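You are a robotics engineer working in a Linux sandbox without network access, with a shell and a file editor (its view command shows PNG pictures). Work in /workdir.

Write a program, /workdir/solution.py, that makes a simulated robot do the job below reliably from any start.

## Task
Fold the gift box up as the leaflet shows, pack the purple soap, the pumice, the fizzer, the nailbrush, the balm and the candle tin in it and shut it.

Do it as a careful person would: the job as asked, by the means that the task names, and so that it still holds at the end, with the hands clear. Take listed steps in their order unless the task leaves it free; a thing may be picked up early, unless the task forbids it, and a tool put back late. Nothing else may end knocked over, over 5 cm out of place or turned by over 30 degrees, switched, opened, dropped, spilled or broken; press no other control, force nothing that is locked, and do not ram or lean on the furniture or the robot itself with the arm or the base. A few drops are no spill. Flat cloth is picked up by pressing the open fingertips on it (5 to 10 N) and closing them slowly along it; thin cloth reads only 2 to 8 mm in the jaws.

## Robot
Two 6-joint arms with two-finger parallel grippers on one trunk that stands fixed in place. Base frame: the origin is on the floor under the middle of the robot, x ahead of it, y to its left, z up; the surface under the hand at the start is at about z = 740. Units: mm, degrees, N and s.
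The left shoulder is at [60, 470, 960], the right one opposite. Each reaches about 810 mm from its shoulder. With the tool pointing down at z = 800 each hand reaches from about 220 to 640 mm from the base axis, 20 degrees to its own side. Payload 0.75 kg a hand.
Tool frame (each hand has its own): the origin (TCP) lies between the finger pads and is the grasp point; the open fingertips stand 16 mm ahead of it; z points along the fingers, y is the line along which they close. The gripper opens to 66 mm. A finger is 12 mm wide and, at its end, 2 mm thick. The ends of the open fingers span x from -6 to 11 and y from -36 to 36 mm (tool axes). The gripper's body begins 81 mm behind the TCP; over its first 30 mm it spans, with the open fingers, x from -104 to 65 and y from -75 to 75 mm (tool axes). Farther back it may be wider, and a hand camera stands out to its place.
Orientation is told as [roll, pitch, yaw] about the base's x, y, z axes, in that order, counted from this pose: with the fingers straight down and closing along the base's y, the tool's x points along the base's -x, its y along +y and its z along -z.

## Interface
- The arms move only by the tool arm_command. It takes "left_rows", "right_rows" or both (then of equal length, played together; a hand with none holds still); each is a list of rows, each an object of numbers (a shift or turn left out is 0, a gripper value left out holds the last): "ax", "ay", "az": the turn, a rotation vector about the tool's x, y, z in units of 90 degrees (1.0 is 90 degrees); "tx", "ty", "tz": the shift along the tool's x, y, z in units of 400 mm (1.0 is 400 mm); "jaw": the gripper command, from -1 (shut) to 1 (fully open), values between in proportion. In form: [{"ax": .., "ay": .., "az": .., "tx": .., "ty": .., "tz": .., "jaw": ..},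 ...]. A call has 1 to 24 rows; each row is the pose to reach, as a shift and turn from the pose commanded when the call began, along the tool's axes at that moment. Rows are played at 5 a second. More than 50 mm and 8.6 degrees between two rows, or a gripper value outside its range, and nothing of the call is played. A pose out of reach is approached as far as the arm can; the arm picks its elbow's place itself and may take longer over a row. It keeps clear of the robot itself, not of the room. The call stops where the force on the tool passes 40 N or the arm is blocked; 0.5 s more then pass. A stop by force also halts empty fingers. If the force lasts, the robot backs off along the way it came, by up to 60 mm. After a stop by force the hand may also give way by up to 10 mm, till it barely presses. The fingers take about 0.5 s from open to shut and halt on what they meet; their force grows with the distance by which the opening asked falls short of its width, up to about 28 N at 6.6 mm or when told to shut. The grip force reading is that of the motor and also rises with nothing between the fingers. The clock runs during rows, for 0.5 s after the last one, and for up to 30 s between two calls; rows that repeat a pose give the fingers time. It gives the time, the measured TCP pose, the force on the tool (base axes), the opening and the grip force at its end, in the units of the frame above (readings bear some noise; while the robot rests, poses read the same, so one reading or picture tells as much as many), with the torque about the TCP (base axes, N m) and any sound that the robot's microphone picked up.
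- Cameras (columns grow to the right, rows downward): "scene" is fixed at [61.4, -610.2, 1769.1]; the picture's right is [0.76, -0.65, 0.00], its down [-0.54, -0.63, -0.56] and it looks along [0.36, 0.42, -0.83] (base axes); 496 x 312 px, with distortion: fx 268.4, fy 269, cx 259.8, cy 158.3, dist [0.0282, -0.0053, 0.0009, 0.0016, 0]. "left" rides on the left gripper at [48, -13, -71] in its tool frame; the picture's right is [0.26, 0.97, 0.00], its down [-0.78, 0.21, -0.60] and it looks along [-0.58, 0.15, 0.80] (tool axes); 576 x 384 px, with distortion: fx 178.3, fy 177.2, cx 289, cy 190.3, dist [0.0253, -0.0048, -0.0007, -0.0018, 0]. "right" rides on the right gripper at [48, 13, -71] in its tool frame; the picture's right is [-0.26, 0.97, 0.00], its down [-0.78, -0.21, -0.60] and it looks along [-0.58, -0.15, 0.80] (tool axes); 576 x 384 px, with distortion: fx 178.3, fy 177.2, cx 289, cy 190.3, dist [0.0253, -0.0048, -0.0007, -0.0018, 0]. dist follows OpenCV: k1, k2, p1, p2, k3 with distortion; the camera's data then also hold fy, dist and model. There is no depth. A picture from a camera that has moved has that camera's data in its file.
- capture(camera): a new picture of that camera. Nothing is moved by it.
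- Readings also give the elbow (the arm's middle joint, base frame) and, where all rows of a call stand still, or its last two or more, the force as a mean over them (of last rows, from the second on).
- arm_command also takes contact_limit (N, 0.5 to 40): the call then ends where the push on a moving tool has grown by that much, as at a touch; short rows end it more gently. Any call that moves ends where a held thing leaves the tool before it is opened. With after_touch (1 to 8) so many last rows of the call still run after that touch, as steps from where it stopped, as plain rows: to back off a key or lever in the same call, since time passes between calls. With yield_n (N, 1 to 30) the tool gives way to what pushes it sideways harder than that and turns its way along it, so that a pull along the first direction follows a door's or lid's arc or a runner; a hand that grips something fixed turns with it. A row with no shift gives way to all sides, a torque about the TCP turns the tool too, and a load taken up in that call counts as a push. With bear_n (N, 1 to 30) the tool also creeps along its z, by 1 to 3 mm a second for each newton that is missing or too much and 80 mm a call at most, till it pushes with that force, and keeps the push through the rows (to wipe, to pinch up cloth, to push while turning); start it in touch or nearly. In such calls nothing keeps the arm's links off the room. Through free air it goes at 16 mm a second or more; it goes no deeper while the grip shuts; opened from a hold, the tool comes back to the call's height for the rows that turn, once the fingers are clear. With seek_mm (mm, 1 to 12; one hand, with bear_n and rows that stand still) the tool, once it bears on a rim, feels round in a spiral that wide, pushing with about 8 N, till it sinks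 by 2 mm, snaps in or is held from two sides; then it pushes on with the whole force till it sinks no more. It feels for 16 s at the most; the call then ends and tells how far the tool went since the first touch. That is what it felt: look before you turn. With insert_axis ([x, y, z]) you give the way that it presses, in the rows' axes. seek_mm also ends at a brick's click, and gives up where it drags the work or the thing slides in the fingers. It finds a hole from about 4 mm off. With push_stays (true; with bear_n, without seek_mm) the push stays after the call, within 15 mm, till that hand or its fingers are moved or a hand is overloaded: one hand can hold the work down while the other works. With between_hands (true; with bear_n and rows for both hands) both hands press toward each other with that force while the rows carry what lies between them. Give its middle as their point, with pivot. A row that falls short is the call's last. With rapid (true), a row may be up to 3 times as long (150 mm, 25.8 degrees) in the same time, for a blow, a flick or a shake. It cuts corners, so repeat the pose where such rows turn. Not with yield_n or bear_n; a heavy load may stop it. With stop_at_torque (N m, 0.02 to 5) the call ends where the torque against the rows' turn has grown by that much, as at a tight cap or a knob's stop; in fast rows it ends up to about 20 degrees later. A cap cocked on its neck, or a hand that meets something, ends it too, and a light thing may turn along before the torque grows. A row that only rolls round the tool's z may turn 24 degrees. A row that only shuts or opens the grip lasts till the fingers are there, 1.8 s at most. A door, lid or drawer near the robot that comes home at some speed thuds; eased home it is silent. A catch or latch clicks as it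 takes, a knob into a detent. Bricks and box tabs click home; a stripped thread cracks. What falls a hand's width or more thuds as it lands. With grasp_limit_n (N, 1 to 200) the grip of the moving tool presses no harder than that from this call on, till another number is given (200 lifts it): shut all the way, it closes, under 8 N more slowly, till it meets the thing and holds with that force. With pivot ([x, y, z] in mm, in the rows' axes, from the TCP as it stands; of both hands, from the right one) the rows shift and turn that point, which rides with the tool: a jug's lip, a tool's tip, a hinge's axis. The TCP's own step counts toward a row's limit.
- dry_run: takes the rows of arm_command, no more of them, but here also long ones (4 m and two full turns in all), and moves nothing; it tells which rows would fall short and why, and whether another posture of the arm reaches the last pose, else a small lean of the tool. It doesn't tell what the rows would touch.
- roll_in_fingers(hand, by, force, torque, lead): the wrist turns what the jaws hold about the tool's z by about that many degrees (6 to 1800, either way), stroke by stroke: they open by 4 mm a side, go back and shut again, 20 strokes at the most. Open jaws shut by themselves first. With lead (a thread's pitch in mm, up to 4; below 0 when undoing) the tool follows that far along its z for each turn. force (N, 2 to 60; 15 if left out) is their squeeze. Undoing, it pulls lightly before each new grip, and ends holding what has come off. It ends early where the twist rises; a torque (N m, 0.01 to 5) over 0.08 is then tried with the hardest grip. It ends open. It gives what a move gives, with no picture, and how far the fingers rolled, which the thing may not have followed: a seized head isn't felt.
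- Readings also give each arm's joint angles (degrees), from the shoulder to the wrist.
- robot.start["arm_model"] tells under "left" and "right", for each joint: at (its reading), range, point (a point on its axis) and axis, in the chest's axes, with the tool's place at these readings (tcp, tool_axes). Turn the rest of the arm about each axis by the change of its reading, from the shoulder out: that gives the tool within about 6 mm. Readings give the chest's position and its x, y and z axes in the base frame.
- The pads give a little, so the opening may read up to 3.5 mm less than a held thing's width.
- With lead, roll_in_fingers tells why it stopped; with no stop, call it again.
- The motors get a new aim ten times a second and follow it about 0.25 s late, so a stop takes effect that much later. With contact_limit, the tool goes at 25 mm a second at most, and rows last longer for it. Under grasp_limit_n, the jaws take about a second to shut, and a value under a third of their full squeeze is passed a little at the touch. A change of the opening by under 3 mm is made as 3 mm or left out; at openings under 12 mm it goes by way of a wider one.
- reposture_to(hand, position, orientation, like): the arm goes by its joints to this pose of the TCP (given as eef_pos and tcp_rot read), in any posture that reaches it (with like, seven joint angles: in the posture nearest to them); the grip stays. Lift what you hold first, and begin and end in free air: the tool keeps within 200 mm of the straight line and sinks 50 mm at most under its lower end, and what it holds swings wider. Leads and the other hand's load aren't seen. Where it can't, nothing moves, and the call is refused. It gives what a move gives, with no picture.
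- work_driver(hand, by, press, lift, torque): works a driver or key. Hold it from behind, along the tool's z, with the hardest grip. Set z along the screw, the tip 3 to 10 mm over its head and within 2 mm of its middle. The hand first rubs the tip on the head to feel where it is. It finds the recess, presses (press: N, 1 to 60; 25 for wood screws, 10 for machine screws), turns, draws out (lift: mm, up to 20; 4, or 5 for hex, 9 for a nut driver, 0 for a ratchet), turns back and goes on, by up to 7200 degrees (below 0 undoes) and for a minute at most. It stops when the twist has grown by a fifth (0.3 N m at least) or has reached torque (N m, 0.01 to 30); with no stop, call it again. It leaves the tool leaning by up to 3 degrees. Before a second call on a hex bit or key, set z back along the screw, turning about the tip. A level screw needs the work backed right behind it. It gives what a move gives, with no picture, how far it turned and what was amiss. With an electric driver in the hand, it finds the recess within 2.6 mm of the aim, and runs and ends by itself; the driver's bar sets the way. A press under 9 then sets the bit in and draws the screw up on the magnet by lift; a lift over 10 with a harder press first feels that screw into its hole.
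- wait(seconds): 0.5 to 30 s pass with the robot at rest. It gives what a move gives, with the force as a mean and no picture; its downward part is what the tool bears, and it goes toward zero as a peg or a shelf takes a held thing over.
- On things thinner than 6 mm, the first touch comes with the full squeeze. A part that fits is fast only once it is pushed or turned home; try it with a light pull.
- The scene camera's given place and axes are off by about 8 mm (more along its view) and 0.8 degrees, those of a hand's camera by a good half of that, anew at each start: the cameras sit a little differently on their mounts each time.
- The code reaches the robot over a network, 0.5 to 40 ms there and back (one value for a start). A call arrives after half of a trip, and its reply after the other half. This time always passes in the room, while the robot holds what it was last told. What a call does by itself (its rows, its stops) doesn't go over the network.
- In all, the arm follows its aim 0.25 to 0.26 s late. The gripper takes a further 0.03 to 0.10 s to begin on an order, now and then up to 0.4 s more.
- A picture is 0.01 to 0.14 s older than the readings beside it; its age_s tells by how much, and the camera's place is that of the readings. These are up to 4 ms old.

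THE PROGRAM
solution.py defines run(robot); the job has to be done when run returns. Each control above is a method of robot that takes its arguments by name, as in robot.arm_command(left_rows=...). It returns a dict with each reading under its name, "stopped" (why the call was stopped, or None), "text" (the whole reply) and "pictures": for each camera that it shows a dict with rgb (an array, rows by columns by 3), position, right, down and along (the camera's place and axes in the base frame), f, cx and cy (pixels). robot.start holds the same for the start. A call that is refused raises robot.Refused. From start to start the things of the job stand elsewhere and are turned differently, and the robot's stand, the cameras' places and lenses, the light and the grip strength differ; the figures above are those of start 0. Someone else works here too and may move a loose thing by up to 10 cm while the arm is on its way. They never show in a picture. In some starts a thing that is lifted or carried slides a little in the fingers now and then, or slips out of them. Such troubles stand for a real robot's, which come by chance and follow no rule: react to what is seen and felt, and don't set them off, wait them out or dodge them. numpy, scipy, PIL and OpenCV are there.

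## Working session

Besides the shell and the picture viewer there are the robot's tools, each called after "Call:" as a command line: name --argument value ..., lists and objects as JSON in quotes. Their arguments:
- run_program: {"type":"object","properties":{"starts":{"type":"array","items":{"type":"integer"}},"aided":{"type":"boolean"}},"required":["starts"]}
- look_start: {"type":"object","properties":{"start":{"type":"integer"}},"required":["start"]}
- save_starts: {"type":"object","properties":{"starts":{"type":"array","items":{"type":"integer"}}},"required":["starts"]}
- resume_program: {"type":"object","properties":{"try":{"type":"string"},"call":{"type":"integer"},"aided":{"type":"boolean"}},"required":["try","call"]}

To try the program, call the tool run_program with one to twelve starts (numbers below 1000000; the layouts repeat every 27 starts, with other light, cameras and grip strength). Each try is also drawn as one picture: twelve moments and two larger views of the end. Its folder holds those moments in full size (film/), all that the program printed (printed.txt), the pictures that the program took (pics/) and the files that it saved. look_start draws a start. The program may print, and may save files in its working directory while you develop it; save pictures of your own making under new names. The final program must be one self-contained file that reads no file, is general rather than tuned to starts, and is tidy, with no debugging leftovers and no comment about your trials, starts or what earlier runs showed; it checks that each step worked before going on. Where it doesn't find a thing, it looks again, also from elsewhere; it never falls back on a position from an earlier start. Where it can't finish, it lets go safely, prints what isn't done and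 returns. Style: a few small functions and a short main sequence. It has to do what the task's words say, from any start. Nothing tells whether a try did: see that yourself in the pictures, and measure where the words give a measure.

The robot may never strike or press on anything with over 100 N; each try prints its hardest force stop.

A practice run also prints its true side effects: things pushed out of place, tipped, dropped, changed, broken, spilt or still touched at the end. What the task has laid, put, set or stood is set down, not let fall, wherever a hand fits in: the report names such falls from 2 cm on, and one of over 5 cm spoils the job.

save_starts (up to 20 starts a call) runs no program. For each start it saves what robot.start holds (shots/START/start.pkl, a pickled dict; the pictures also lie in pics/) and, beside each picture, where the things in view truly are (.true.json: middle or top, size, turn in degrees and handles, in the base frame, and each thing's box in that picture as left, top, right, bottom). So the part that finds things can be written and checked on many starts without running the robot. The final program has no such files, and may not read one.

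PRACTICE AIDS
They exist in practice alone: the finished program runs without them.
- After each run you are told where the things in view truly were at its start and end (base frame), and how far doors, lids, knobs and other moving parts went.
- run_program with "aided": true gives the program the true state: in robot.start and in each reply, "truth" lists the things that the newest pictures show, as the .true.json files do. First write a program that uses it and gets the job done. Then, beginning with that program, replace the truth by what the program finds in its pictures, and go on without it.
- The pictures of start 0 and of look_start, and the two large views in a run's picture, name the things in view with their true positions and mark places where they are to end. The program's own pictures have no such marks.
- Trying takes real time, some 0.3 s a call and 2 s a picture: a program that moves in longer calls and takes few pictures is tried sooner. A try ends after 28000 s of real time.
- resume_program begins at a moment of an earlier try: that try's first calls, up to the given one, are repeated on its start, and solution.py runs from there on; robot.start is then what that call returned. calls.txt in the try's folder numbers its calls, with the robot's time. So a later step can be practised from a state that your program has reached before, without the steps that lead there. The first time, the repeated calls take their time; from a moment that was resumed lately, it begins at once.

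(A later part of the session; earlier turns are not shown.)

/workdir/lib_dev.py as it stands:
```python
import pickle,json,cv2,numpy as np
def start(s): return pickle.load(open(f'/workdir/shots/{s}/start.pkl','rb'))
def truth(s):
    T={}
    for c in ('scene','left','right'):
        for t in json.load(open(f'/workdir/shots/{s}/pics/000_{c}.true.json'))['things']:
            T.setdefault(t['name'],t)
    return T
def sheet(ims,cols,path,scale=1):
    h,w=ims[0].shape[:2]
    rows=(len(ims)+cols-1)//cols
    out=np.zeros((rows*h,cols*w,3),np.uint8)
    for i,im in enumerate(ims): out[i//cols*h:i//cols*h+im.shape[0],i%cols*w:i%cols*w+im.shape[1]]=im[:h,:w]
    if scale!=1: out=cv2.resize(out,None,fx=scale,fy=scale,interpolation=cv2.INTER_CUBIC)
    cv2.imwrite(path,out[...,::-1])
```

```bash
cd /workdir && cat src/b_arm.py
```

```text
# ---------------------------------------------------------------- the arms

SIGN = {"left": -1, "right": 1}
OTHER = {"left": "right", "right": "left"}
UPPER_ARM, FOREARM, HAND = np.array([59.55, 0, 300]), 300.0, 199.75
LOW, HIGH = np.array([-173, -102, 22, -173, -103, -173]), np.array([173, 69, 176, 173, 124, 173])
STIFFNESS = np.array([1.1, 4.2, 4.3, 1.0, 3.5, 0.6])        # N m a degree
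SAG = np.array([0, 0.14, 0.11, 0.3, 0.3, 0])                # degrees a N m of weight
PLAY = np.array([0.1, 0.05, 0.2, 0.18, 0.22, 0.12])         # degrees lost to friction
PLAY_LOADED = np.array([0, 0.09, 0.06, 0, 0, 0])            # more of it for each N m
FLEX = np.array([0, 0, 0.3, -0.3, -0.2, 0])                 # degrees a N m that the motors do not see
PARKED = np.array([12, -14, 108])                           # shoulder and elbow, out of the way
OPEN = 66.0


def shoulder(side):
    return np.array([60, -470.0 * SIGN[side], 960])


def chain(side, q):
    """The tool's pose, and a point on each joint's axis with that axis."""
    s, root = SIGN[side], shoulder(side)
    R1 = rz(s * q[0])
    elbow = root + R1 @ ry(q[1]) @ UPPER_ARM
    R3 = R1 @ ry(q[1] + q[2])
    wrist = elbow + R3[:, 2] * FOREARM
    R4 = R3 @ rz(s * q[3])
    R6 = R4 @ ry(q[4]) @ rz(s * q[5])
    axes = [[0, 0, s], R1[:, 1], R1[:, 1], s * R3[:, 2], R4[:, 1], s * R6[:, 2]]
    return pose(R6, wrist + R6[:, 2] * HAND), np.array([root, root, elbow, wrist, wrist, wrist]), np.array(axes)


def fk(side, q):
    return chain(side, q)[0]


def ik(side, T):
    """Joint angles with the elbow up; an arm that is too short comes out stretched."""
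    s, w = SIGN[side], T[:3, 3] - T[:3, 2] * HAND - shoulder(side)
    upper, kink = np.linalg.norm(UPPER_ARM), heading(UPPER_ARM[[2, 0]])
    d = min(np.linalg.norm(w), upper + FOREARM - 1e-6)
    rise = np.degrees(np.arccos((upper ** 2 + d ** 2 - FOREARM ** 2) / (2 * upper * d)))
    q1 = heading([w[2], np.hypot(w[0], w[1])]) - rise - kink
    q2 = 180 + kink - np.degrees(np.arccos((upper ** 2 + FOREARM ** 2 - d ** 2) / (2 * upper * FOREARM)))
    M = (rz(heading(w)) @ ry(q1 + q2)).T @ T[:3, :3]
    q4 = np.degrees(np.arccos(np.clip(M[2, 2], -1, 1)))
    return np.array([s * heading(w), q1, q2, s * heading(M[:2, 2]), q4, s * heading([-M[2, 0], M[2, 1]])])


def gravity(side, q):
    """The torque of the arm's own weight in each joint."""
    T, points, axes = chain(side, q)
    masses = [(2, 0.8, (points[1] + 2 * points[2]) / 3), (3, 0.75, (points[2] + points[3]) / 2),
              (6, 1.0, points[3] + 95 * T[:3, 2] - 15 * T[:3, 0])]
    torque = np.zeros(6)
    for n, mass, centre in masses:
        d = centre - points[:n]
        torque[:n] += mass * 9.81e-3 * (axes[:n, 1] * d[:, 0] - axes[:n, 0] * d[:, 1])
    return torque


def fingertip(finger=0, width=0.0):
    """The end of the +y or -y finger, or the point between the two, in the tool's frame."""
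    return np.array([3.4, finger * (width / 2 + 0.5), 16])


def tool_at(point, R, tip=fingertip()):
    return pose(R, np.asarray(point, float) - R @ tip)


def solid(*corners):
    grids = [np.linspace(a, b, int((b - a) / 14) + 2) for a, b in zip(corners[::2], corners[1::2])]
    return np.array(list(itertools.product(*grids)))


GRIPPER_BODY = np.concatenate([solid(-22, 22, -75, 75, -94, -74), solid(-33, 33, -75, 75, -99, -94),
                               solid(-113, -38, -23, 23, -128, -100), solid(22, 64, -25, 25, -92, -66),
                               solid(-32, 32, -30, 30, -225, -130)[::2]])
FINGER = np.concatenate([solid(-2, 8, 0, 2, 14, 16), solid(-14, 18, 3, 13, -12, -11), solid(-26, 27, 6, 25, -60, -38)])


def hand_points(width):
    finger = FINGER + [0, width / 2, 0]
    return np.concatenate([GRIPPER_BODY, finger, finger * [1, -1, 1]])


class Trouble(Exception):
    """A step could not be carried through."""


class NoRoom(Trouble):
    """No hand can do a step where its object now lies."""


class Arm:
    """One soft arm: what it reads, what it was told, and how that differs from where it is."""

    def __init__(self, side):
        self.side = side
        self.offset, self.flex, self.mount = np.zeros(6), FLEX, np.eye(4)
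        self.way = np.zeros(6)
        self.jaw, self.load = OPEN, np.zeros((0, 3))

    def resting(self):
        """The command that holds the arm where it is: about what the robot puts in force at a stop."""
        return fk(self.side, self.q - SAG * gravity(self.side, self.q))

    def rebase(self):
        self.told, self.adrift = self.resting(), True
        self.aim, self.bias, self.way = self.q, np.zeros(6), np.zeros(6)

    def true_pose(self, q):
        return fk(self.side, q + self.offset + self.flex * gravity(self.side, q))

    def now(self):
        return self.true_pose(self.q)

    def goal(self):
        return self.true_pose(self.aim)

    def lag(self):
        """How far the hand stays above its goal: a few mm mean that it rests on something."""
        return (self.now() - self.goal())[2, 3]

    def joints_for(self, T):
        q = ik(self.side, T)
        return q - self.offset - self.flex * gravity(self.side, q)

    def reaches(self, T):
        q = self.joints_for(T)
        return (q > LOW).all() and (q < HIGH).all()

    def solve(self, T):
        if not self.reaches(T):
            raise NoRoom("out of the %s arm's reach" % self.side)
        return self.joints_for(T)

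    def compliance(self, q, tip):
        """How far each joint gives for a force that the tip exerts."""
        T, points, axes = chain(self.side, q)
        return np.cross(axes, (tf(T, tip) - points) / 1e3) / STIFFNESS[:, None]

    def pressing(self, T, force):
        """Where the hand would go, were nothing there, when told to press at this pose."""
        q = ik(self.side, T)
        return fk(self.side, q + self.compliance(q, fingertip()) @ force)

    def line(self, stations, step=12, tip=fingertip()):
        """Rows (joint angles and their lead) along straight lines through poses or (pose, force) pairs."""
        A, lead, rows = self.goal(), self.bias, []
        for station in stations:
            B, force = station if isinstance(station, tuple) else (station, ZERO)
            new_lead = self.compliance(self.solve(B), tip) @ force
            d = untwist(inv(A) @ B)
            n = int(max(np.linalg.norm(d[:3]) / step, np.linalg.norm(d[3:]) / 4, abs(new_lead - lead).max() / 1.2)) + 1
            rows += [np.r_[self.solve(between(A, B, k / n)), lead + (new_lead - lead) * k / n] for k in range(1, n + 1)]
            A, lead = B, new_lead
        return rows

    def swing(self, postures):
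        """Rows that lead by the joints through these postures."""
        rows = []
        for a, b in zip([self.aim] + postures, postures):
            qs = np.linspace(a, b, 40)
            poses = [fk(self.side, q) for q in qs]
            steps = np.array([untwist(inv(A) @ B) for A, B in zip(poses, poses[1:])])
            pace = np.maximum(np.linalg.norm(steps[:, :3], axis=1) / 42, np.linalg.norm(steps[:, 3:], axis=1) / 7.4)
            time = np.r_[0, np.cumsum(pace + 1e-9)]
            for t in np.linspace(0, time[-1], int(time[-1] + 0.99) + 1)[1:]:
                rows.append(np.r_[a + (b - a) * np.interp(t, time, np.linspace(0, 1, 40)), np.zeros(6)])
        return rows

    def command(self):
        weight = gravity(self.side, self.aim)
        return fk(self.side, self.aim + self.bias - SAG * weight + self.way * (PLAY + PLAY_LOADED * abs(weight)))

    def commands(self, rows):
        """The poses to order so that the arm, sagging and sticking as it does, follows the rows."""
        poses, pace = [], 0
        for row in rows:
            change = np.where(abs(row[:6] - self.aim) > 0.01, row[:6] - self.aim, row[6:] - self.bias)
            way = np.where(abs(change) > 0.01, np.sign(change), self.way)
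            turning = (way != self.way)[1:3]
            poses += poses[-1:] * 2 * int((turning & (pace > 0.3)).any())
            self.way, pace = way, abs(change[1:3])
            if turning.any():
                poses.append(self.command())
            self.aim, self.bias = row[:6], row[6:]
            poses.append(self.command())
        return poses or [self.told]


def camera_pose(shot):
    return pose(np.array([shot["right"], shot["down"], shot["along"]]).T, shot["position"])


class Rig:
    """The two arms."""

    def __init__(self, robot):
        self.robot = robot
        self.arms = {side: Arm(side) for side in SIGN}
        self.table, self.ceiling, self.clicks = None, 110, 0
        self.read(robot.start)
        for side, arm in self.arms.items():
            arm.rebase()
            arm.seat = inv(arm.measured) @ camera_pose(robot.start["pictures"][side])

    def read(self, reply):
        for side, arm in self.arms.items():
            R = Rotation.from_euler("xyz", reply[side + "_tcp_rot"], degrees=True).as_matrix() @ DOWN
            arm.measured = pose(R, reply[side + "_eef_pos"])
            q = np.delete(reply[side + "_joint angles"], 2)
            arm.q = q + np.clip(ik(side, arm.measured) - q, -0.2, 0.2)
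            arm.width, arm.squeeze = reply[side + "_width"], reply[side + "_finger_force"]
            if arm.width < 10:
                arm.load = arm.load[:0]
        self.clicks += sum(heard.count("click") for heard in re.findall("heard:.*", reply.get("text", "")))
        self.reply = reply

    def order(self, control, **arguments):
        """Use one of the robot's controls; gives why it was refused or stopped, if it was."""
        try:
            self.read(control(**arguments))
        except self.robot.Refused as refusal:
            return "refused: %s" % refusal
        return self.reply["stopped"]

    def jump(self, side, q):
        """Order a posture outright, instead of by rows."""
        arm = self.arms[side]
        before, arm.aim = arm.aim, q
        T = arm.command()
        turn = Rotation.from_matrix(T[:3, :3] @ DOWN).as_euler("xyz", degrees=True)
        if self.order(self.robot.reposture_to, hand=side, position=T[:3, 3].tolist(), orientation=turn.tolist(), like=np.insert(q, 2, 0).tolist()):
            arm.aim = before
        else:
            arm.told, arm.adrift = T, False

    def anchor(self):
        """Rows count from the commanded pose, which no reading tells: where that is in doubt, name it anew, in free air."""
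        for side, arm in self.arms.items():
            if arm.adrift or np.linalg.norm((arm.now() - arm.goal())[:3, 3]) > 5:
                self.jump(side, arm.aim)

    def move(self, jaw=None, limit=None, **paths):
        """Play the rows of one arm or of both together; a list of jaw widths is spread over the rows."""
        orders = {side: self.arms[side].commands(rows) for side, rows in paths.items()}
        first, count = 0, max(map(len, orders.values()), default=0)
        loaded = [arm for arm in self.arms.values() if len(arm.load)]
        while first < count:
            call = {"grasp_limit_n": limit} if limit else {}
            for side, poses in orders.items():
                arm, rows = self.arms[side], []
                widths = np.atleast_1d((jaw or {}).get(side, arm.jaw))
                for k in range(first, min(first + 24, count)):
                    T = poses[min(k, len(poses) - 1)]
                    step = untwist(inv(arm.told) @ T) / np.repeat([400, 90], 3)
                    arm.jaw = float(np.interp(k + 1, np.linspace(0, count, len(widths)), widths))
                    rows.append(dict(zip(("tx", "ty", "tz", "ax", "ay", "az"), step.tolist()), jaw=arm.jaw / 33 - 1))
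                arm.told, call[side + "_rows"] = T, rows
            stop = self.order(self.robot.arm_command, **call) or ("a move fell short" if "short" in self.reply["text"] else "")
            slip = re.search(r"row (\d+).*held thing left", stop)
            if stop and not (slip and all(len(arm.load) for arm in loaded)):
                for arm in self.arms.values():
                    arm.rebase()
                raise (NoRoom if "fell short" in stop else Trouble)(stop)
            first += int(slip[1]) if slip else 24
            for side, arm in self.arms.items() if slip else ():
                note("slip", side)
                arm.told, arm.adrift, count = arm.resting(), True, max(count, first + 1)
                orders.setdefault(side, [arm.command()])

    def follow(self, side, stations, step=12, tip=fingertip(), jaw=None, limit=None):
        self.move(jaw=None if jaw is None else {side: jaw}, limit=limit,
                  **{side: self.arms[side].line(stations, step, tip)})

    def land(self, side, T, tip, press, jaw=None):
        """Come down on the card and press; gives how much higher than thought it lies."""
        self.follow(side, [raised(T, 10), T, (T, down(10))], 12, tip, jaw, limit=200)
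        level = np.clip(tf(self.arms[side].now(), tip)[2] - tf(T, tip)[2], -6, 6)
        self.follow(side, [(raised(T, level), down(press)) if press else raised(T, level + 1)], 12, tip)
        return level

    def put_down(self, side):
        """Lower what the hand carries till it rests on something, and let go of it."""
        arm = self.arms[side]
        height, T, arm.load = tf(arm.goal(), arm.load)[:, 2].min() - TABLE, arm.goal(), arm.load[:0]
        for left in np.r_[np.arange(height - 12, 6, -9), 3, -4]:
            self.follow(side, [raised(T, left - height)], 6)
            if arm.lag() > 4:
                break
        note("set", side, left, "short %.1f w %.1f" % (arm.lag(), arm.width))
        rest = raised(arm.goal(), max(0, arm.lag() - 1))
        self.follow(side, [rest] * 4, jaw=[min(OPEN, arm.width + 9)])
        self.follow(side, [raised(rest, 25)], 8)

    def wait(self, seconds):
        self.read(self.robot.wait(seconds=seconds))

    def lift(self, side, T, least=0):
        """How far a hand that is low must go up to have its fingertips over the box, as far as it can."""
        lack = TABLE + self.ceiling - tf(T, fingertip())[2]
        return max((h for h in np.linspace(0, max(lack, least), 6) if lack > 5 and self.arms[side].reaches(raised(T, h))), default=0)

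    def rise(self):
        """Lift the hands that are low straight up, side by side."""
        most = max(self.lift(side, arm.goal()) for side, arm in self.arms.items())
        self.move(**{side: arm.line([raised(arm.goal(), min(10, h)), raised(arm.goal(), h)], 35)
                     for side, arm in self.arms.items() for h in [self.lift(side, arm.goal(), most)] if h})

    def free(self):
        """After a mishap: put down what is carried, open up, and back each low hand out, the way it points or otherwise."""
        for side, arm in sorted(self.arms.items(), key=lambda item: -item[1].width):
            if arm.goal()[2, 3] > TABLE + self.ceiling + 30 and not len(arm.load):
                continue
            for way in (lambda T: T @ pose(p=(0, 0, -60)), lambda T: raised(T, 60), lambda T: pose(p=(-20, -50 * SIGN[side], 30)) @ T):
                try:
                    if len(arm.load):
                        self.put_down(side)
                    else:
                        self.follow(side, [raised(arm.goal(), 3)] * 4, jaw=[OPEN if arm.width > 1 else 0])
                    self.follow(side, [way(arm.goal())], 15)
                    break
                except Trouble:
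                    note("free", side, sys.exc_info()[1])
                    continue
            else:
                self.jump(side, arm.joints_for(raised(arm.goal(), 60)))

    def is_clear(self, paths):
        """Whether two hands can follow these rows without coming lower or nearer to anything than they must."""
        swept = []
        for side, rows in paths.items():
            arm = self.arms[side]
            points = np.array([tf(arm.true_pose(row[:6]), hand_points(OPEN)[::2]) for row in [arm.aim, *rows]])
            room = np.minimum(points[..., 2].min(1) - TABLE - self.ceiling, self.gap(points).min(1) - 40)
            if room.min() < min(0, room[0], room[-1]) - 6:
                return False
            swept.append(points.reshape(-1, 3))
        return np.isinf(cKDTree(swept[0]).query(swept[1], distance_upper_bound=60)[0]).all()

    def gap(self, points):
        return self.table.gap(points) if self.table else np.full(points.shape[:-1], 100)

    def travel(self, jaw=None, **goals):
        """Bring hands to poses from above, if need be by way of their own sides; a hand with no goal is parked."""
        self.rise()
        self.anchor()
        tops = {side: raised(T, self.lift(side, T)) for side, T in goals.items()}
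        ends = {side: arm.solve(tops[side]) if side in goals else np.r_[PARKED, arm.aim[3:]] for side, arm in self.arms.items()}
        if not self.is_clear({side: arm.swing([ends[side]]) for side, arm in self.arms.items()}):
            self.move(**{side: arm.swing([np.r_[PARKED, arm.aim[3:]], np.r_[PARKED, ends[side][3:]]])
                         for side, arm in self.arms.items()})
        self.move(jaw=jaw, limit=200, **{side: arm.swing([ends[side]]) for side, arm in self.arms.items()})
        self.anchor()
        self.move(**{side: self.arms[side].line([T], 30) for side, T in goals.items() if tops[side][2, 3] > T[2, 3]})


# ---------------------------------------------------------------- choosing postures


def natural_turns(side, point, tilts=(0, 12, 24, 36)):
    """Ways to point the fingers at a spot from above, each with what it costs."""
    az = heading(np.asarray(point) - shoulder(side))
    return [(rz(az + swing) @ ry(-tilt) @ DOWN @ rz(roll), 0.2 * tilt) for tilt in tilts
            for swing in ((-30, 0, 30, 60 * SIGN[side]) if tilt else (0,)) for roll in range(-165, 180, 30)]


def straddling(az, lean=0, tilt=0, flip=1):
    """Fingers down and closing along that heading; the hand leans that way, and the `flip` finger is behind."""
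    return rz(az + 90) @ rx(lean) @ ry(-tilt) @ DOWN @ rz(0 if flip > 0 else 180)


def slack(rig, side, poses, width, floor):
    """About how many mm are left, on a way through poses, to the joints' ends, the robot's body, the leaflet and a floor."""
    arm, room, last = rig.arms[side], 30, None
    for T in poses:
        room = min(room, 603 - np.linalg.norm(T[:3, 3] - T[:3, 2] * HAND - shoulder(side)))
        if room < 0:
            break
        q, body = ik(side, T) - arm.offset, tf(T, GRIPPER_BODY)
        hand = tf(fk(side, q), hand_points(width))
        room = min(room, 3 * (HIGH - 1 - q).min(), 3 * (q - LOW - 1)[[3, 5]].min(), 2 * (q[4] - 10),
                   np.maximum(hand[:, 0] - 181, hand[:, 2] - 840).min(), body[:, 2].min() - TABLE - floor,
                   rig.gap(body).min() - 10, 30 if last is None else 170 - abs(q - last).max())
        last = q
    return room


def ranked(rig, side, options):
    """The options (poses, cost, jaw width, floor, result) that the hand can take, the roomiest first."""
    rated = [(slack(rig, side, poses, width, floor), cost, poses, width, result) for poses, cost, width, floor, result in options]
    return sorted((r for r in rated if r[0] > 3), key=lambda r: r[1] - r[0])


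def choose(rig, options):
    """The hand and the result of the roomiest option; `options` lists them for a hand."""
    best = [(r[0] - r[1], side, r[4]) for side in SIGN for r in ranked(rig, side, options(side))[:1]]
    if not best:
        raise NoRoom("no hand gets there")
    note("score", [(round(b[0]), b[1]) for b in best])
    return max(best, key=lambda b: b[0])[1:]


def choose_pair(rig, work, hold):
    """The working hand and the results of one option for each hand that keep well apart."""
    best = (-np.inf, -1)
    for side in SIGN:
        lists = [[(room, cost, np.concatenate([tf(T, hand_points(width)) for T in poses]), result)
                  for room, cost, poses, width, result in ranked(rig, hand, options(hand))]
                 for hand, options in ((side, work), (OTHER[side], hold))]
        for start in lists[0][:12:3] if lists[1] else []:
            picks = [start, None]
            for k in (1, 0, 1):
                room, cost, points, _ = picks[1 - k]
                tree = cKDTree(points)
                gaps = [tree.query(r[2], distance_upper_bound=52)[0].min() - 22 for r in lists[k]]
                scores = [min(gap, room, r[0]) + 0.3 * (min(gap, 30) + room + r[0]) - cost - r[1] - 99 * (gap < 0)
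                          for gap, r in zip(gaps, lists[k])]
                picks[k] = lists[k][int(np.argmax(scores))]
            best = max(best, (max(scores), gaps[int(np.argmax(scores))], side, picks), key=lambda b: b[0])
    if best[1] < 0:
        raise NoRoom("the two hands find no room")
    note("%s gap %.0f room %.0f %.0f" % (best[2], best[1], best[3][0][0], best[3][1][0]))
    return best[2], best[3][0][3], best[3][1][3]
```

```bash
cd /workdir && cat dev.py; cat build.py; cat /tmp/ed.py; cat vw.py; cat fake.py | head -70
```

```text
"""dev harness: loads src/*.py into one namespace, logs belief against truth"""
import glob,pickle,sys,time,copy,traceback,os
import numpy as np
np.set_printoptions(precision=1,suppress=True,linewidth=250)
SPY=None
def short(a):
    if isinstance(a,np.ndarray) and a.shape==(4,4): return '(%.0f,%.0f,%.0f)'%(a[0,3],a[1,3],heading(a[:3,0]))
    if isinstance(a,(float,np.floating)): return '%.2f'%a if abs(a)<1 else '%.0f'%a
    if isinstance(a,(tuple,list)): return '('+','.join(map(short,a))+')'
    return str(a)
_print=print
def print(*a,**k):
    if not (a and a[0]=='Mishap:'): _print(*a,**k)
def note(*a):
    if SPY: SPY.say(' '.join(map(short,a)))
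for f in sorted(glob.glob(os.environ.get('SRC','/workdir/src')+'/*.py')): exec(compile(open(f).read(),f,'exec'))
TRUE={'front wall':'front','wall top':'rim','inner wall':'inner','back wall':'back','lid':'lid','lid flap':'flap'}
for a,m in (('left','-'),('right','+')):
    TRUE.update({a+' side':'side'+m,a+' lid wing':'wing'+m,a+' back ear':'back ear'+m,a+' front ear':'front ear'+m})
def abbr(k): return k.replace('front ear','fe').replace('back ear','be').replace('side','s').replace('wing','w')
def dump(job):
    r=job.rig
    return pickle.dumps(dict(arms={k:a.__dict__ for k,a in r.arms.items()},rig=dict(ceiling=r.ceiling,clicks=r.clicks),box=job.box.__dict__,belief=dict(x=job.belief.x,cover=job.belief.cover,rivals=[tuple(r) for r in job.belief.rivals]),job={k:{n:tuple(i) for n,i in v.items()} if k=='shapes' else v for k,v in job.__dict__.items() if k not in('rig','box','belief')}))
def restore(job,b,table=None):
    d=pickle.loads(b)
    for k,a in d['arms'].items(): job.rig.arms[k].__dict__.update(a)
    job.rig.__dict__.update(d['rig']);job.box.__dict__.update(d['box']);job.belief.__dict__.update(d['belief']);job.__dict__.update(d['job'])
    job.belief.rivals=[Rival(*r) for r in d['belief'].get('rivals',[(job.belief.x,job.belief.cover)])]
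    job.shapes={k:Item(*v) for k,v in job.__dict__.get('shapes',ITEMS).items()}
    if table: job.rig.table=Table.__new__(Table);job.rig.table.__dict__.update(table)
class Spy:
    def __init__(s,robot):
        s._r=robot;s.start=robot.start;s.Refused=getattr(robot,'Refused',Exception);s.n=0;s.marks={};s.fits=[];s.things={};s.ang={};s.fresh=set();s.trace=[];s.clock=0;s.job=None;s.npic=0;s.f=open('log.txt','w');s.last='';s.take(robot.start)
    def say(s,t): s.f.write('%4d %4.0f %s\n'%(s.n,s.clock,t));s.f.flush()
    def take(s,r):
        if 'clock' in r: s.clock=r['clock']
        if r.get('truth'):
            s.fresh=set()
            for t in r['truth']:
                n=t['name'].replace('gift box ','');s.things[n]=t;s.fresh.add(TRUE.get(n,n))
                if n in TRUE: s.ang[TRUE[n]]=t["now"]
        for l in r.get('text','').split('\n'):
            if 'heard' in l: s.say('! '+l[:150])
    def __getattr__(s,name):
        def call(**kw):
            r=getattr(s._r,name)(**kw);s.n+=1;s.take(r)
            if 'clock' in r and s.job: s.trace.append((s.n,name,{k:np.r_[a.aim,a.bias,a.offset,a.flex] for k,a in s.job.rig.arms.items()},{k:v for k,v in r.items() if k not in('pictures','truth','text')}))
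            if name=='capture':
                s.npic+=1;c=kw['camera'];r['pictures'][c]['index']=s.npic;p=r['pictures'][c]
                s.shots[s.npic]=dict(cam=c,call=s.n,shot={k:v for k,v in p.items() if k!='rgb'},ang=dict(s.ang),fresh=set(s.fresh),things=dict(s.things),state=dump(s.job))
            return r
        return call
    def place(s):
        b=s.things.get('gift box');return on_table(*b['centre'][:2],b['yaw']) if b else np.eye(4)
    def truth(s):
        b=s.things.get('gift box',{})
        return '%s%s%s '%('' if 'gift box' in s.fresh else '?',short(s.place()),' tilt%s'%b['tilt'] if b.get('tilt') else '')+' '.join('%s=%.0f'%(abbr(k),v) for k,v in s.ang.items() if abs(v)>1.5 and k in s.fresh)
    def save(s):
        t=s.job.rig.table
        pickle.dump(dict(marks=s.marks,table=t and t.__dict__),open('states.pkl','wb'));pickle.dump(dict(shots=s.shots,fits=s.fits,trace=s.trace),open('log.pkl','wb'))
def mark(job,what):
    s=SPY;s.marks[s.n]=(what,dump(job),dict(s.ang),dict(s.things));s.last=what
    s.say('== %s | box %s %s'%(what,short(job.box.place),' '.join('%s=%.0f'%(abbr(k),v) for k,v in job.box.angle.items() if abs(v)>1.5)))
def load(arm,tip): return np.linalg.lstsq(arm.compliance(arm.q,tip),arm.aim+arm.bias-arm.q,rcond=None)[0]
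def peek(job,side,tag):
    s=SPY;s.capture(camera=side);a=job.rig.arms[side];F=s.place();tip=fingertip()
    s.say('peek %s #%d %s | %s p%s e%s L%s w%.1f'%(tag,s.npic,s.truth(),side,tf(inv(F)@a.now(),tip).round(0),F[:3,:3].T@(tf(a.now(),tip)-tf(a.goal(),tip)),F[:3,:3].T@load(a,tip),a.width))
_fit=Belief.fit
def fit(B,picture,fingers=False):
    s=SPY
    if not s: return _fit(B,picture,fingers)
    before=dump(s.job);ok=_fit(B,picture,fingers);i=picture.shot.get('index',0);who=sys._getframe(1).f_code.co_name
    s.fits.append(dict(index=i,state=before,fingers=fingers,ok=ok,who=who,after=dump(s.job)))
    e=s.shots[i];b=e['things'].get('gift box');sd=np.sqrt(np.diag(B.cover));o='fit %s #%d %s %s%s %s'%(who,i,picture.arm.side[0],'ok' if ok else 'BAD',' BAFFLED'*int(B.baffled),max(B.last)[1:])
    if not fingers and b:
        T=on_table(*b['centre'][:2],b['yaw']);o+=' err%s%s%s'%(short(on_table(*(B.box.place-T)[:2,3],B.box.yaw()-b['yaw'])),'' if 'gift box' in e['fresh'] else '?',' tilt%s'%b['tilt'] if b.get('tilt') else '')
        for k in NAMES[1:]:
            d=B.box.angle[k]-e['ang'].get(k,0)
            if k in s.job.creases or (abs(d)>4 and k in e['fresh']): o+=' %s=%.0f~%.1f/%.0f%s'%(abbr(k),B.box.angle[k],sd[B.ANGLES+NAMES.index(k)-1],e['ang'].get(k,0),'' if k in e['fresh'] else '?')
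    if len(B.rivals)>1 and s.job.creases: o+=' R'+' '.join('%.0f:%.0f'%(r.x[B.ANGLES+NAMES.index(s.job.creases[0])-1],r.tally-B.rivals[0].tally) for r in B.rivals[1:])
    s.say(o);return ok
Belief.fit=fit
_spot=Job.spot
def spot(job,name,pictures,*least):
    global note
    keep=note;seen=[];note=lambda *a:seen.append(a) if a[0]=='spot' else keep(*a)
    try: ok=_spot(job,name,pictures,*least)
    finally: note=keep
    s=SPY;t=s.things.get(name);b=max([a for a in seen if not ok or a[3] is job.items[name]],key=lambda a:a[2])
    s.say('spot %s %s %.2f %s #%d true %s%s%s'%(name,'ok' if ok else 'BAD',b[2],short(b[3]),s.npic,t and short(on_table(*t['centre'][:2],t['yaw'])),'' if name in s.fresh else '?',t and ' z%.0f tilt%s'%(t['centre'][2],t.get('tilt'))))
    return ok
Job.spot=spot
def session(steps=None,resume=None):
    def run(robot):
        global SPY
        s=SPY=Spy(robot);s.shots={}
        if resume: s.start=dict(s.start,pictures=pickle.load(open('/workdir/shots/0/start.pkl','rb'))['pictures'])
        job=s.job=Job(s);t0=time.process_time()
        if resume and resume[0]:
            d=pickle.load(open('/workdir/runs/%s/states.pkl'%resume[0],'rb'));s.n=resume[1];what,b,ang,things=d['marks'][max(k for k in d['marks'] if k<=s.n)];restore(job,b,d['table']);s.ang={**ang,**s.ang};s.things={**things,**s.things}
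            if s.n not in d['marks']:
                for n,_,A,_ in pickle.load(open('/workdir/runs/%s/log.pkl'%resume[0],'rb'))['trace']:
                    for k,a in job.rig.arms.items():
                        if n<=s.n: a.aim,a.bias,a.offset,a.flex=A[k].reshape(4,6);a.told=a.command();a.jaw=s.start[k+'_width']
            clicks=job.rig.clicks;job.rig.read(s.start);job.rig.clicks=clicks
        try:
            for step in steps or STEPS: step(job)
            print('DONE',end=' ')
        except Exception as e:
            s.say(traceback.format_exc()[-900:]);print('FAILED at',s.last,':',repr(e)[:100],end=' ')
        try: steps or job.rig.free();steps or job.rig.travel()
        except Exception as e: s.say(repr(e))
        print('t=%.0f cpu=%.0f'%(s.clock,time.process_time()-t0));s.save()
    return run
import glob,re,sys
text=''.join(open(f).read() for f in sorted(glob.glob('/workdir/src/*.py')))
text=''.join(l for l in text.splitlines(True) if not re.match(r'\s*(note\(|peek\(|mark\(|self\.last =)',l))
text=re.sub(r'\n+(# -{20,} )',r'\n\n\n\1',text)
compile(text,'solution.py','exec')
open(sys.argv[1] if sys.argv[1:] else '/workdir/solution.py','w').write(text)
print(len(text.splitlines()),'lines; longest',max(map(len,text.splitlines())))
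def sub(f,a,b,n=1):
    f=f if f[0]=='/' else '/workdir/'+f;s=open(f).read();assert s.count(a)>=1,(f,a);assert n==0 or s.count(a)==n,(f,a,s.count(a));open(f,'w').write(s.replace(a,b))
"""vw.py run picture-numbers [cols scale]"""
import sys,glob,os
from lib_dev import *
def files_of(run): return [None]+sorted((f for f in glob.glob('/workdir/runs/'+run+'/pics/*.png') if not os.path.basename(f).startswith('000_')),key=lambda f:int(os.path.basename(f).split('_')[0]))
if __name__=='__main__':
  ims=[]
  for part in sys.argv[1].split('+'):
    run,ix=part.split(':');F=files_of(run if '_' in run else run.replace('.','_start'))
    for i in eval('['+ix+']'):
      im=cv2.rotate(cv2.imread(F[i])[...,::-1],cv2.ROTATE_180)
      im=(255*(im/255.)**.8).astype(np.uint8);cv2.putText(im,'%s #%d %s'%(run,i,os.path.basename(F[i])[:-4]),(5,378),0,.6,(255,255,0),1);ims.append(im)
  sheet(ims,int(sys.argv[2]) if len(sys.argv)>2 else 3,'v/a.png',float(sys.argv[3]) if len(sys.argv)>3 else 0.75)
"""offline run of the plan on a robot that goes where it is told; perception is stubbed"""
import os,sys;os.makedirs('/tmp/fk',exist_ok=True);os.chdir('/tmp/fk');sys.path.insert(0,'/workdir')
from lib_dev import start,truth
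exec(open('/workdir/dev.py').read())
class Fake:
    class Refused(Exception): pass
    def __init__(s,n):
        s.start=dict(start(n));s.truth=truth(n);s.T={k:pose(Rotation.from_euler('xyz',s.start[k+'_tcp_rot'],degrees=True).as_matrix()@DOWN,s.start[k+'_eef_pos']) for k in SIGN};s.w={k:66 for k in SIGN};s.t=0;s.n=0;s.warned=set()
    def rep(s):
        r=dict(clock=s.t,stopped=None,text='',pictures=s.start['pictures'])
        for k,T in s.T.items():
            a=SPY.job.rig.arms[k];T=fk(k,a.aim)
            r.update({k+'_eef_pos':T[:3,3],k+'_tcp_rot':Rotation.from_matrix(T[:3,:3]@DOWN).as_euler('xyz',degrees=True),k+'_joint angles':np.insert(ik(k,T),2,0),k+'_width':s.w[k]+25*(a.jaw>5 or len(a.load)>0)*('roll' not in SPY.last),k+'_finger_force':10,k+'_ft_force':ZERO})
        return r
    def warn(s,what,*a):
        f=sys._getframe(2);st=[]
        while f: st.append(f.f_code.co_name if f.f_code.co_name in("call","move","follow","arm_command") else "%s:%d"%(f.f_code.co_name,f.f_lineno));f=f.f_back
        st=[x for x in st if x not in('call','move','follow','arm_command')][:2];key=(what,SPY.last,st[0])
        if key not in s.warned: s.warned.add(key);SPY.say('WARN %s %s %s %s'%(what,SPY.last,st,a))
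    def arm_command(s,**kw):
        s.n+=1;T0=dict(s.T);n=max(len(kw.get(k+'_rows',[])) for k in SIGN);s.t+=n*.2+.5;job=SPY.job
        tree=cKDTree(np.concatenate([tf(job.box.panel(k),OUTLINE[1][OUTLINE[0]==i]) for i,k in enumerate(NAMES)]))
        for i in range(n):
            for k in SIGN:
                if k+'_rows' not in kw: continue
                r=kw[k+'_rows'][i];T=T0[k]@twist(np.array([r[a] for a in('tx','ty','tz','ax','ay','az')])*np.repeat([400,90],3));d=untwist(inv(s.T[k])@T)
                if np.linalg.norm(d[:3])>50 or np.linalg.norm(d[3:])>8.6 or abs(r['jaw'])>1: s.warn('LONG ROW',k,d)
                s.T[k]=T;s.w[k]=(r['jaw']+1)*33
                P=tf(T,hand_points(s.w[k]))
                if np.maximum(P[:,0]-178,P[:,2]-835).min()<0: s.warn('ROBOT',k)
                if job.rig.gap(P).min()<5: s.warn('LEAFLET',k)
                g=tree.query(P[:len(GRIPPER_BODY)],distance_upper_bound=12)[0].min()
                a=job.rig.arms[k]
                if 'pack' in SPY.last and len(a.load) and tf(T,fingertip())[2]>800:
                    g2=tree.query(np.r_[P,tf(T,a.load)],distance_upper_bound=20)[0].min()
                    if g2<11: s.warn('LANE',k,round(g2))
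                if job.rig.ceiling>130 and sys._getframe(3).f_code.co_name in('move','travel') and 'travel' in [f.name for f in traceback.extract_stack()] and tree.query(P,distance_upper_bound=15)[0].min()<15: s.warn('TRAVEL',k)
                if g<8 and any(w in SPY.last for w in('pack','put')): s.warn('BOX',k,round(g))
            g=cKDTree(tf(s.T['left'],hand_points(s.w['left']))).query(tf(s.T['right'],hand_points(s.w['right'])),distance_upper_bound=20)[0].min()
            if g<18: s.warn('GAP',round(g))
        return s.rep()
    def reposture_to(s,hand,position,orientation,like): s.n+=1;s.t+=1;s.T[hand]=pose(Rotation.from_euler('xyz',orientation,degrees=True).as_matrix()@DOWN,position);return s.rep()
    def wait(s,seconds): s.t+=seconds;s.n+=1;return s.rep()
rng=np.random.default_rng(int(os.environ.get('SEED',0)))
def survey(job):
    T=SPY._r.truth
    for p in job.pictures(WIDE_VIEWS[2:0:-1]+WIDE_VIEWS[1:]+WIDE_VIEWS[:1]+LOW_VIEWS): pass
    b=T['gift box'];job.box.place=on_table(*b['centre'][:2],b['yaw'])
    for i,n in enumerate(ITEMS):
        t=T.get(n,dict(centre=[300,500*(1 if i<3 else -1)],yaw=0));job.items[n]=on_table(*t['centre'][:2],0 if is_round(ITEMS[n]) else t['yaw'])
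    t=job.rig.table=Table.__new__(Table);G=grid(t.CORNER,(850,620),8);t.bare=np.ones(G.shape[:2],np.float32)
    x0=max(600,max(c[:,0].max() for c in job.box.corners())+20);L=(G[...,0]>x0)&(abs(G[...,1])<300)
    for p in job.items.values():
        if p[0,3]>x0-60: L&=G[...,1]*np.sign(p[1,3])<abs(p[1,3])-70
    t.gaps=np.minimum(cv2.distanceTransform(np.uint8(~L),cv2.DIST_L2,5)*8,120)
def review(job):
    job.rig.rise();box=job.box
    if sys._getframe(1).f_locals.get('trouble'): job.expect([]);return
    g=dict(job.guesses[-1] if len(job.guesses)<3 or job.guesses[-1].get(job.creases[0])!=112 else job.guesses[-2]);box.angle.update(g)
    if box.angle['back']==40: box.angle['back']=32
    if True: d=rng.normal(size=3)*[7,7,2.5];box.place=on_table(*box.place[:2,3]+d[:2],box.yaw()+d[2])
    job.rig.ceiling=max(110,max(c[:,2].max() for c in box.corners())-TABLE+40);job.expect([])
def fit(B,p,fingers=False):
    if len(B.rivals)==3: B.box.angle['back']=17
STEPS[0]=Job.survey=survey;Job.review=review;Job.check=lambda *a:None;Job.spot=lambda *a:True;Belief.fit=fit
Picture=lambda *a:None;peek=lambda *a:None;must_hold=must_pinch=lambda *a:True
def seek(job,name): raise RuntimeError('seek '+name)
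Job.seek=seek;Rig.anchor=lambda *a:None
_lock=lock_front
def lock_front(job,*a): job.rig.clicks=2;_lock(job,*a)
```

```bash
cd /workdir && grep -n "class Belief" -A125 src/d_sight.py; sed -n 70,100p fake.py
```

```text
156:class Belief:
157-    """A Kalman filter over all that pictures tell: each arm's errors, the box's place and its creases.
158-
159-    An arm has 24 numbers: joint offsets, their change with weight, their scatter from posture to posture, the camera's seat.
160-    """
161-
162-    ARM, PLACE, ANGLES = {"left": 0, "right": 24}, 48, 51
163-    ARM_DOUBT = np.array([1.5, 1, 1, 2.5, 1.5, 2.5, 0.01, 0.1, 0.2, 0.4, 0.5, 0.01,
164-                          0.12, 0.1, 0.15, 0.3, 0.25, 0.3, 4, 3, 4.5, 0.45, 0.45, 0.45])
165-
166-    def __init__(self, rig, box):
167-        self.rig, self.box = rig, box
168-        self.x = np.zeros(self.ANGLES + len(NAMES) - 1)
169-        self.cover = np.diag(np.r_[self.ARM_DOUBT, self.ARM_DOUBT, 25, 25, 5, np.full(len(NAMES) - 1, 0.1)] ** 2)
170-        self.rivals, self.random = [Rival(self.x, self.cover)], np.random.default_rng(0)
171-
172-    def apply(self, x):
173-        self.x = x
174-        for side, arm in self.rig.arms.items():
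175-            offset, flex, scatter, mount = x[self.ARM[side]:][:24].reshape(4, 6)
176-            arm.offset, arm.flex = offset + scatter, FLEX + flex
177-            arm.mount = twist(np.r_[mount[:3] + arm.seat[:3, 3], mount[3:]]) @ pose(p=-arm.seat[:3, 3])
178-        self.box.place = on_table(*x[self.PLACE:self.ANGLES])
179-        self.box.angle.update(zip(NAMES[1:], x[self.ANGLES:]))
180-
181-    def loosen(self, drift, creases, guesses=({},)):
182-        """Take over what the box is now thought to be like, with fresh doubt about its place and about these creases."""
183-        angles = [creases.get(name, 0.4 * (abs(self.box.angle[name]) > 5)) for name in NAMES[1:]]
184-        cover = self.cover + np.diag(np.r_[np.zeros(self.PLACE), drift, drift, 0.3 * drift, angles] ** 2)
185-        common = np.r_[self.x[:self.PLACE], self.box.place[:2, 3], self.box.yaw()]
186-        self.rivals = [Rival(np.r_[common, [guess.get(name, self.box.angle[name]) for name in NAMES[1:]]], cover) for guess in guesses]
187-        self.x, self.cover = self.rivals[0].x, cover
188-
189-    def is_sure(self, creases):
190-        """Whether the place and these creases are known well, with no close rival that says otherwise."""
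191-        doubt, index = np.sqrt(np.diag(self.cover)), [self.ANGLES + NAMES.index(name) - 1 for name in creases]
192-        dissent = np.max([abs(rival.x - self.x) for rival in self.rivals if rival.tally > self.rivals[0].tally - 12], 0)
193-        return doubt[self.PLACE:self.ANGLES].max() < 5 and (doubt[index] < 2).all() and (dissent[index] < 10).all()
194-
195-    def linearise(self, picture, points, tangent, off, weight, panel):
196-        """The edges' pixels and normals, and how the pixels move with each number of the state."""
197-        def turn(point, axis):
198-            return np.radians(np.concatenate([np.cross(point, axis), axis], -1))
199-
200-        arm, eye, screws = picture.arm, picture.camera()[:3, 3], np.zeros((len(self.x), 6))
201-        tool, pivots, axes = chain(arm.side, picture.q + arm.offset)
202-        joints, first, tool_axes = turn(pivots, axes), self.ARM[arm.side], tool[:3, :3].T
203-        screws[first:first + 24] = -np.concatenate([joints, joints * gravity(arm.side, picture.q)[:, None], joints,
204-                                                    np.c_[tool_axes, np.zeros((3, 3))], turn(eye, tool_axes)])
205-        creases = np.array([self.box.crease(name) for name in NAMES[1:]])
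206-        screws[self.PLACE:] = [*np.eye(6)[:2], turn(self.box.place[:3, 3], [0, 0, 1]), *turn(creases[:, :3, 3], -creases[:, :3, 1])]
207-        moves = np.c_[np.ones((len(points), self.ANGLES)), CARRIES[panel]]
208-        moves[panel < 0] = np.isin(np.arange(len(self.x)), first + np.arange(18, 24))
209-        pixels, *shifted = picture.project(points + np.r_[[ZERO], 0.1 * np.eye(3)][:, None])
210-        slope = np.moveaxis(shifted - pixels, 0, 2) * 10
211-        normals = unit(np.einsum("nij,nj->ni", slope, tangent))[:, ::-1] * [1, -1]
212-        normals *= np.sign(np.einsum("ni,nij,nj->n", normals, slope, off))[:, None]
213-        return pixels, normals, np.concatenate([slope, np.cross(points[:, None], slope)], 2) @ screws.T * moves[:, None]
214-
215-    def scatter(self, picture, image, edges):
216-        """Try many states out of what is thought possible, ever closer round the best, and go to the best of all."""
217-        pixels, normals, slope = self.linearise(picture, *edges)
218-        root, best = np.linalg.cholesky(self.cover), np.zeros((1, len(self.x)))
219-        for spread, gap in ((1.3, 14), (0.5, 8), (0.25, 4), (0.1, 2)):
220-            tried = np.r_[best, np.resize(best, (600, len(self.x))) + spread * self.random.normal(size=(600, len(self.x))) @ root.T]
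221-            moved = pixels + (tried @ slope.reshape(-1, len(self.x)).T).reshape(len(tried), -1, 2)
222-            contrast = np.clip(sample(image, moved - gap * normals) - sample(image, moved + gap * normals), -0.25, 0.25)
223-            best = tried[np.argsort(-contrast @ edges[3])[:12]]
224-        self.apply(self.x + best[0])
225-
226-    def settle(self, picture, images, find_edges, prior):
227-        """Draw the model's edges onto those in the picture; gives the length found and missed, and the new precision."""
228-        base = np.linalg.inv(self.cover)
229-        for reach in (9, 5, 3, 3):
230-            edges = find_edges()
231-            if len(edges[0]) < 8:
232-                return 0, 1, base
233-            pixels, normals, slope = self.linearise(picture, *edges)
234-            shift, drop = step_in(images[reach < 4], pixels, normals, reach)
235-            J, change = np.einsum("ni,nik->nk", normals, slope), np.zeros(len(self.x))
236-            for scale in (0.8, 0.5, 0.35):
237-                miss = shift - J @ change
238-                weight = edges[3] * (drop > 0.07) / (1 + (miss / (scale * reach)) ** 2) ** 2 / (1 + reach / 6) ** 2
239-                precision = base + J.T @ (J * weight[:, None])
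240-                change = np.linalg.solve(precision, J.T @ (weight * shift) - base @ (self.x - prior))
241-            self.apply(self.x + change)
242-        near = np.clip(1.6 * picture.shot["f"] / np.linalg.norm(edges[0] - picture.camera()[:3, 3], axis=1), 1.2, 3)
243-        shown = [(drop > 0.07) & (abs(shift - J @ change) < near) for shift, drop in (step_in(image, pixels, normals, 3) for image in images)]
244-        found = edges[3] @ np.any(shown, 0)
245-        return found, edges[3].sum() - found, precision
246-
247-    def update(self, rival, picture, fingers, start):
248-        """What a picture makes of a rival; the search for the box sets out from `start`."""
249-        images = [picture.dark] * 2 if fingers else [picture.pink, picture.linear_pink]
250-        find_edges = picture.finger_edges if fingers else lambda: picture.box_edges(self.box)
251-        prior, self.cover, results = rival.x.copy(), rival.cover.copy(), []
252-        scatter = self.ARM[picture.arm.side] + np.arange(12, 18)
253-        prior[scatter] = self.cover[scatter] = self.cover[:, scatter] = 0
254-        self.cover[scatter, scatter] = self.ARM_DOUBT[12:18] ** 2
255-        for search in (False, True):
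256-            self.apply(np.r_[start[:self.ANGLES], prior[self.ANGLES:]])
257-            edges = find_edges()
258-            if search and len(edges[0]) > 8:
259-                self.scatter(picture, images[0], edges)
260-            found, missed, precision = self.settle(picture, images, find_edges, prior)
261-            surprise = (self.x - prior) @ np.linalg.solve(self.cover, self.x - prior)
262-            good = found > max(15, 2 * missed)
263-            state = (self.x, np.linalg.inv((precision + precision.T) / 2)) if good else (prior, self.cover)
264-            results.append(Rival(*state, rival.tally + found - missed - surprise / 2, good, missed > max(30, found)))
265-            self.last = getattr(self, "last", []) + [(round(results[-1].tally), round(found), round(missed))]
266-            if missed < 0.1 * found:
267-                break
268-        return max(results, key=lambda r: r.tally)
269-
270-    def fit(self, picture, fingers=False):
271-        """Take a picture in and go by the rival that is best so far; tells whether the box showed as modelled."""
272-        start = self.x
273-        for _ in range(min(2, len(self.rivals))):
274-            self.last = []
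275-            results = sorted((self.update(rival, picture, fingers, start) for rival in self.rivals), key=lambda r: -r.tally)
276-            start = results[0].x
277-        if results[0].good:
278-            self.rivals = [rival for rival in results if rival.tally > results[0].tally - 60]
279-        self.apply(self.rivals[0].x)
280-        self.cover, self.baffled = self.rivals[0].cover, results[0].baffled
281-        return results[0].good
def lock_front(job,*a): job.rig.clicks=2;_lock(job,*a)
for n in map(int,sys.argv[1:]):
    os.makedirs('/tmp/fk/%d'%n,exist_ok=True);os.chdir('/tmp/fk/%d'%n);print(n,end=' ');session()(Fake(n));L=open('log.txt').read().split('\n')
    print('   carries:',[L[i-1].split('|')[0][13:].strip() for i,l in enumerate(L) if 'no room' in l],'parked',sum('== put' in l for l in L))
    for l in L:
        if 'WARN' in l or 'TROUBLE' in l: print('  ',l[:170])
```

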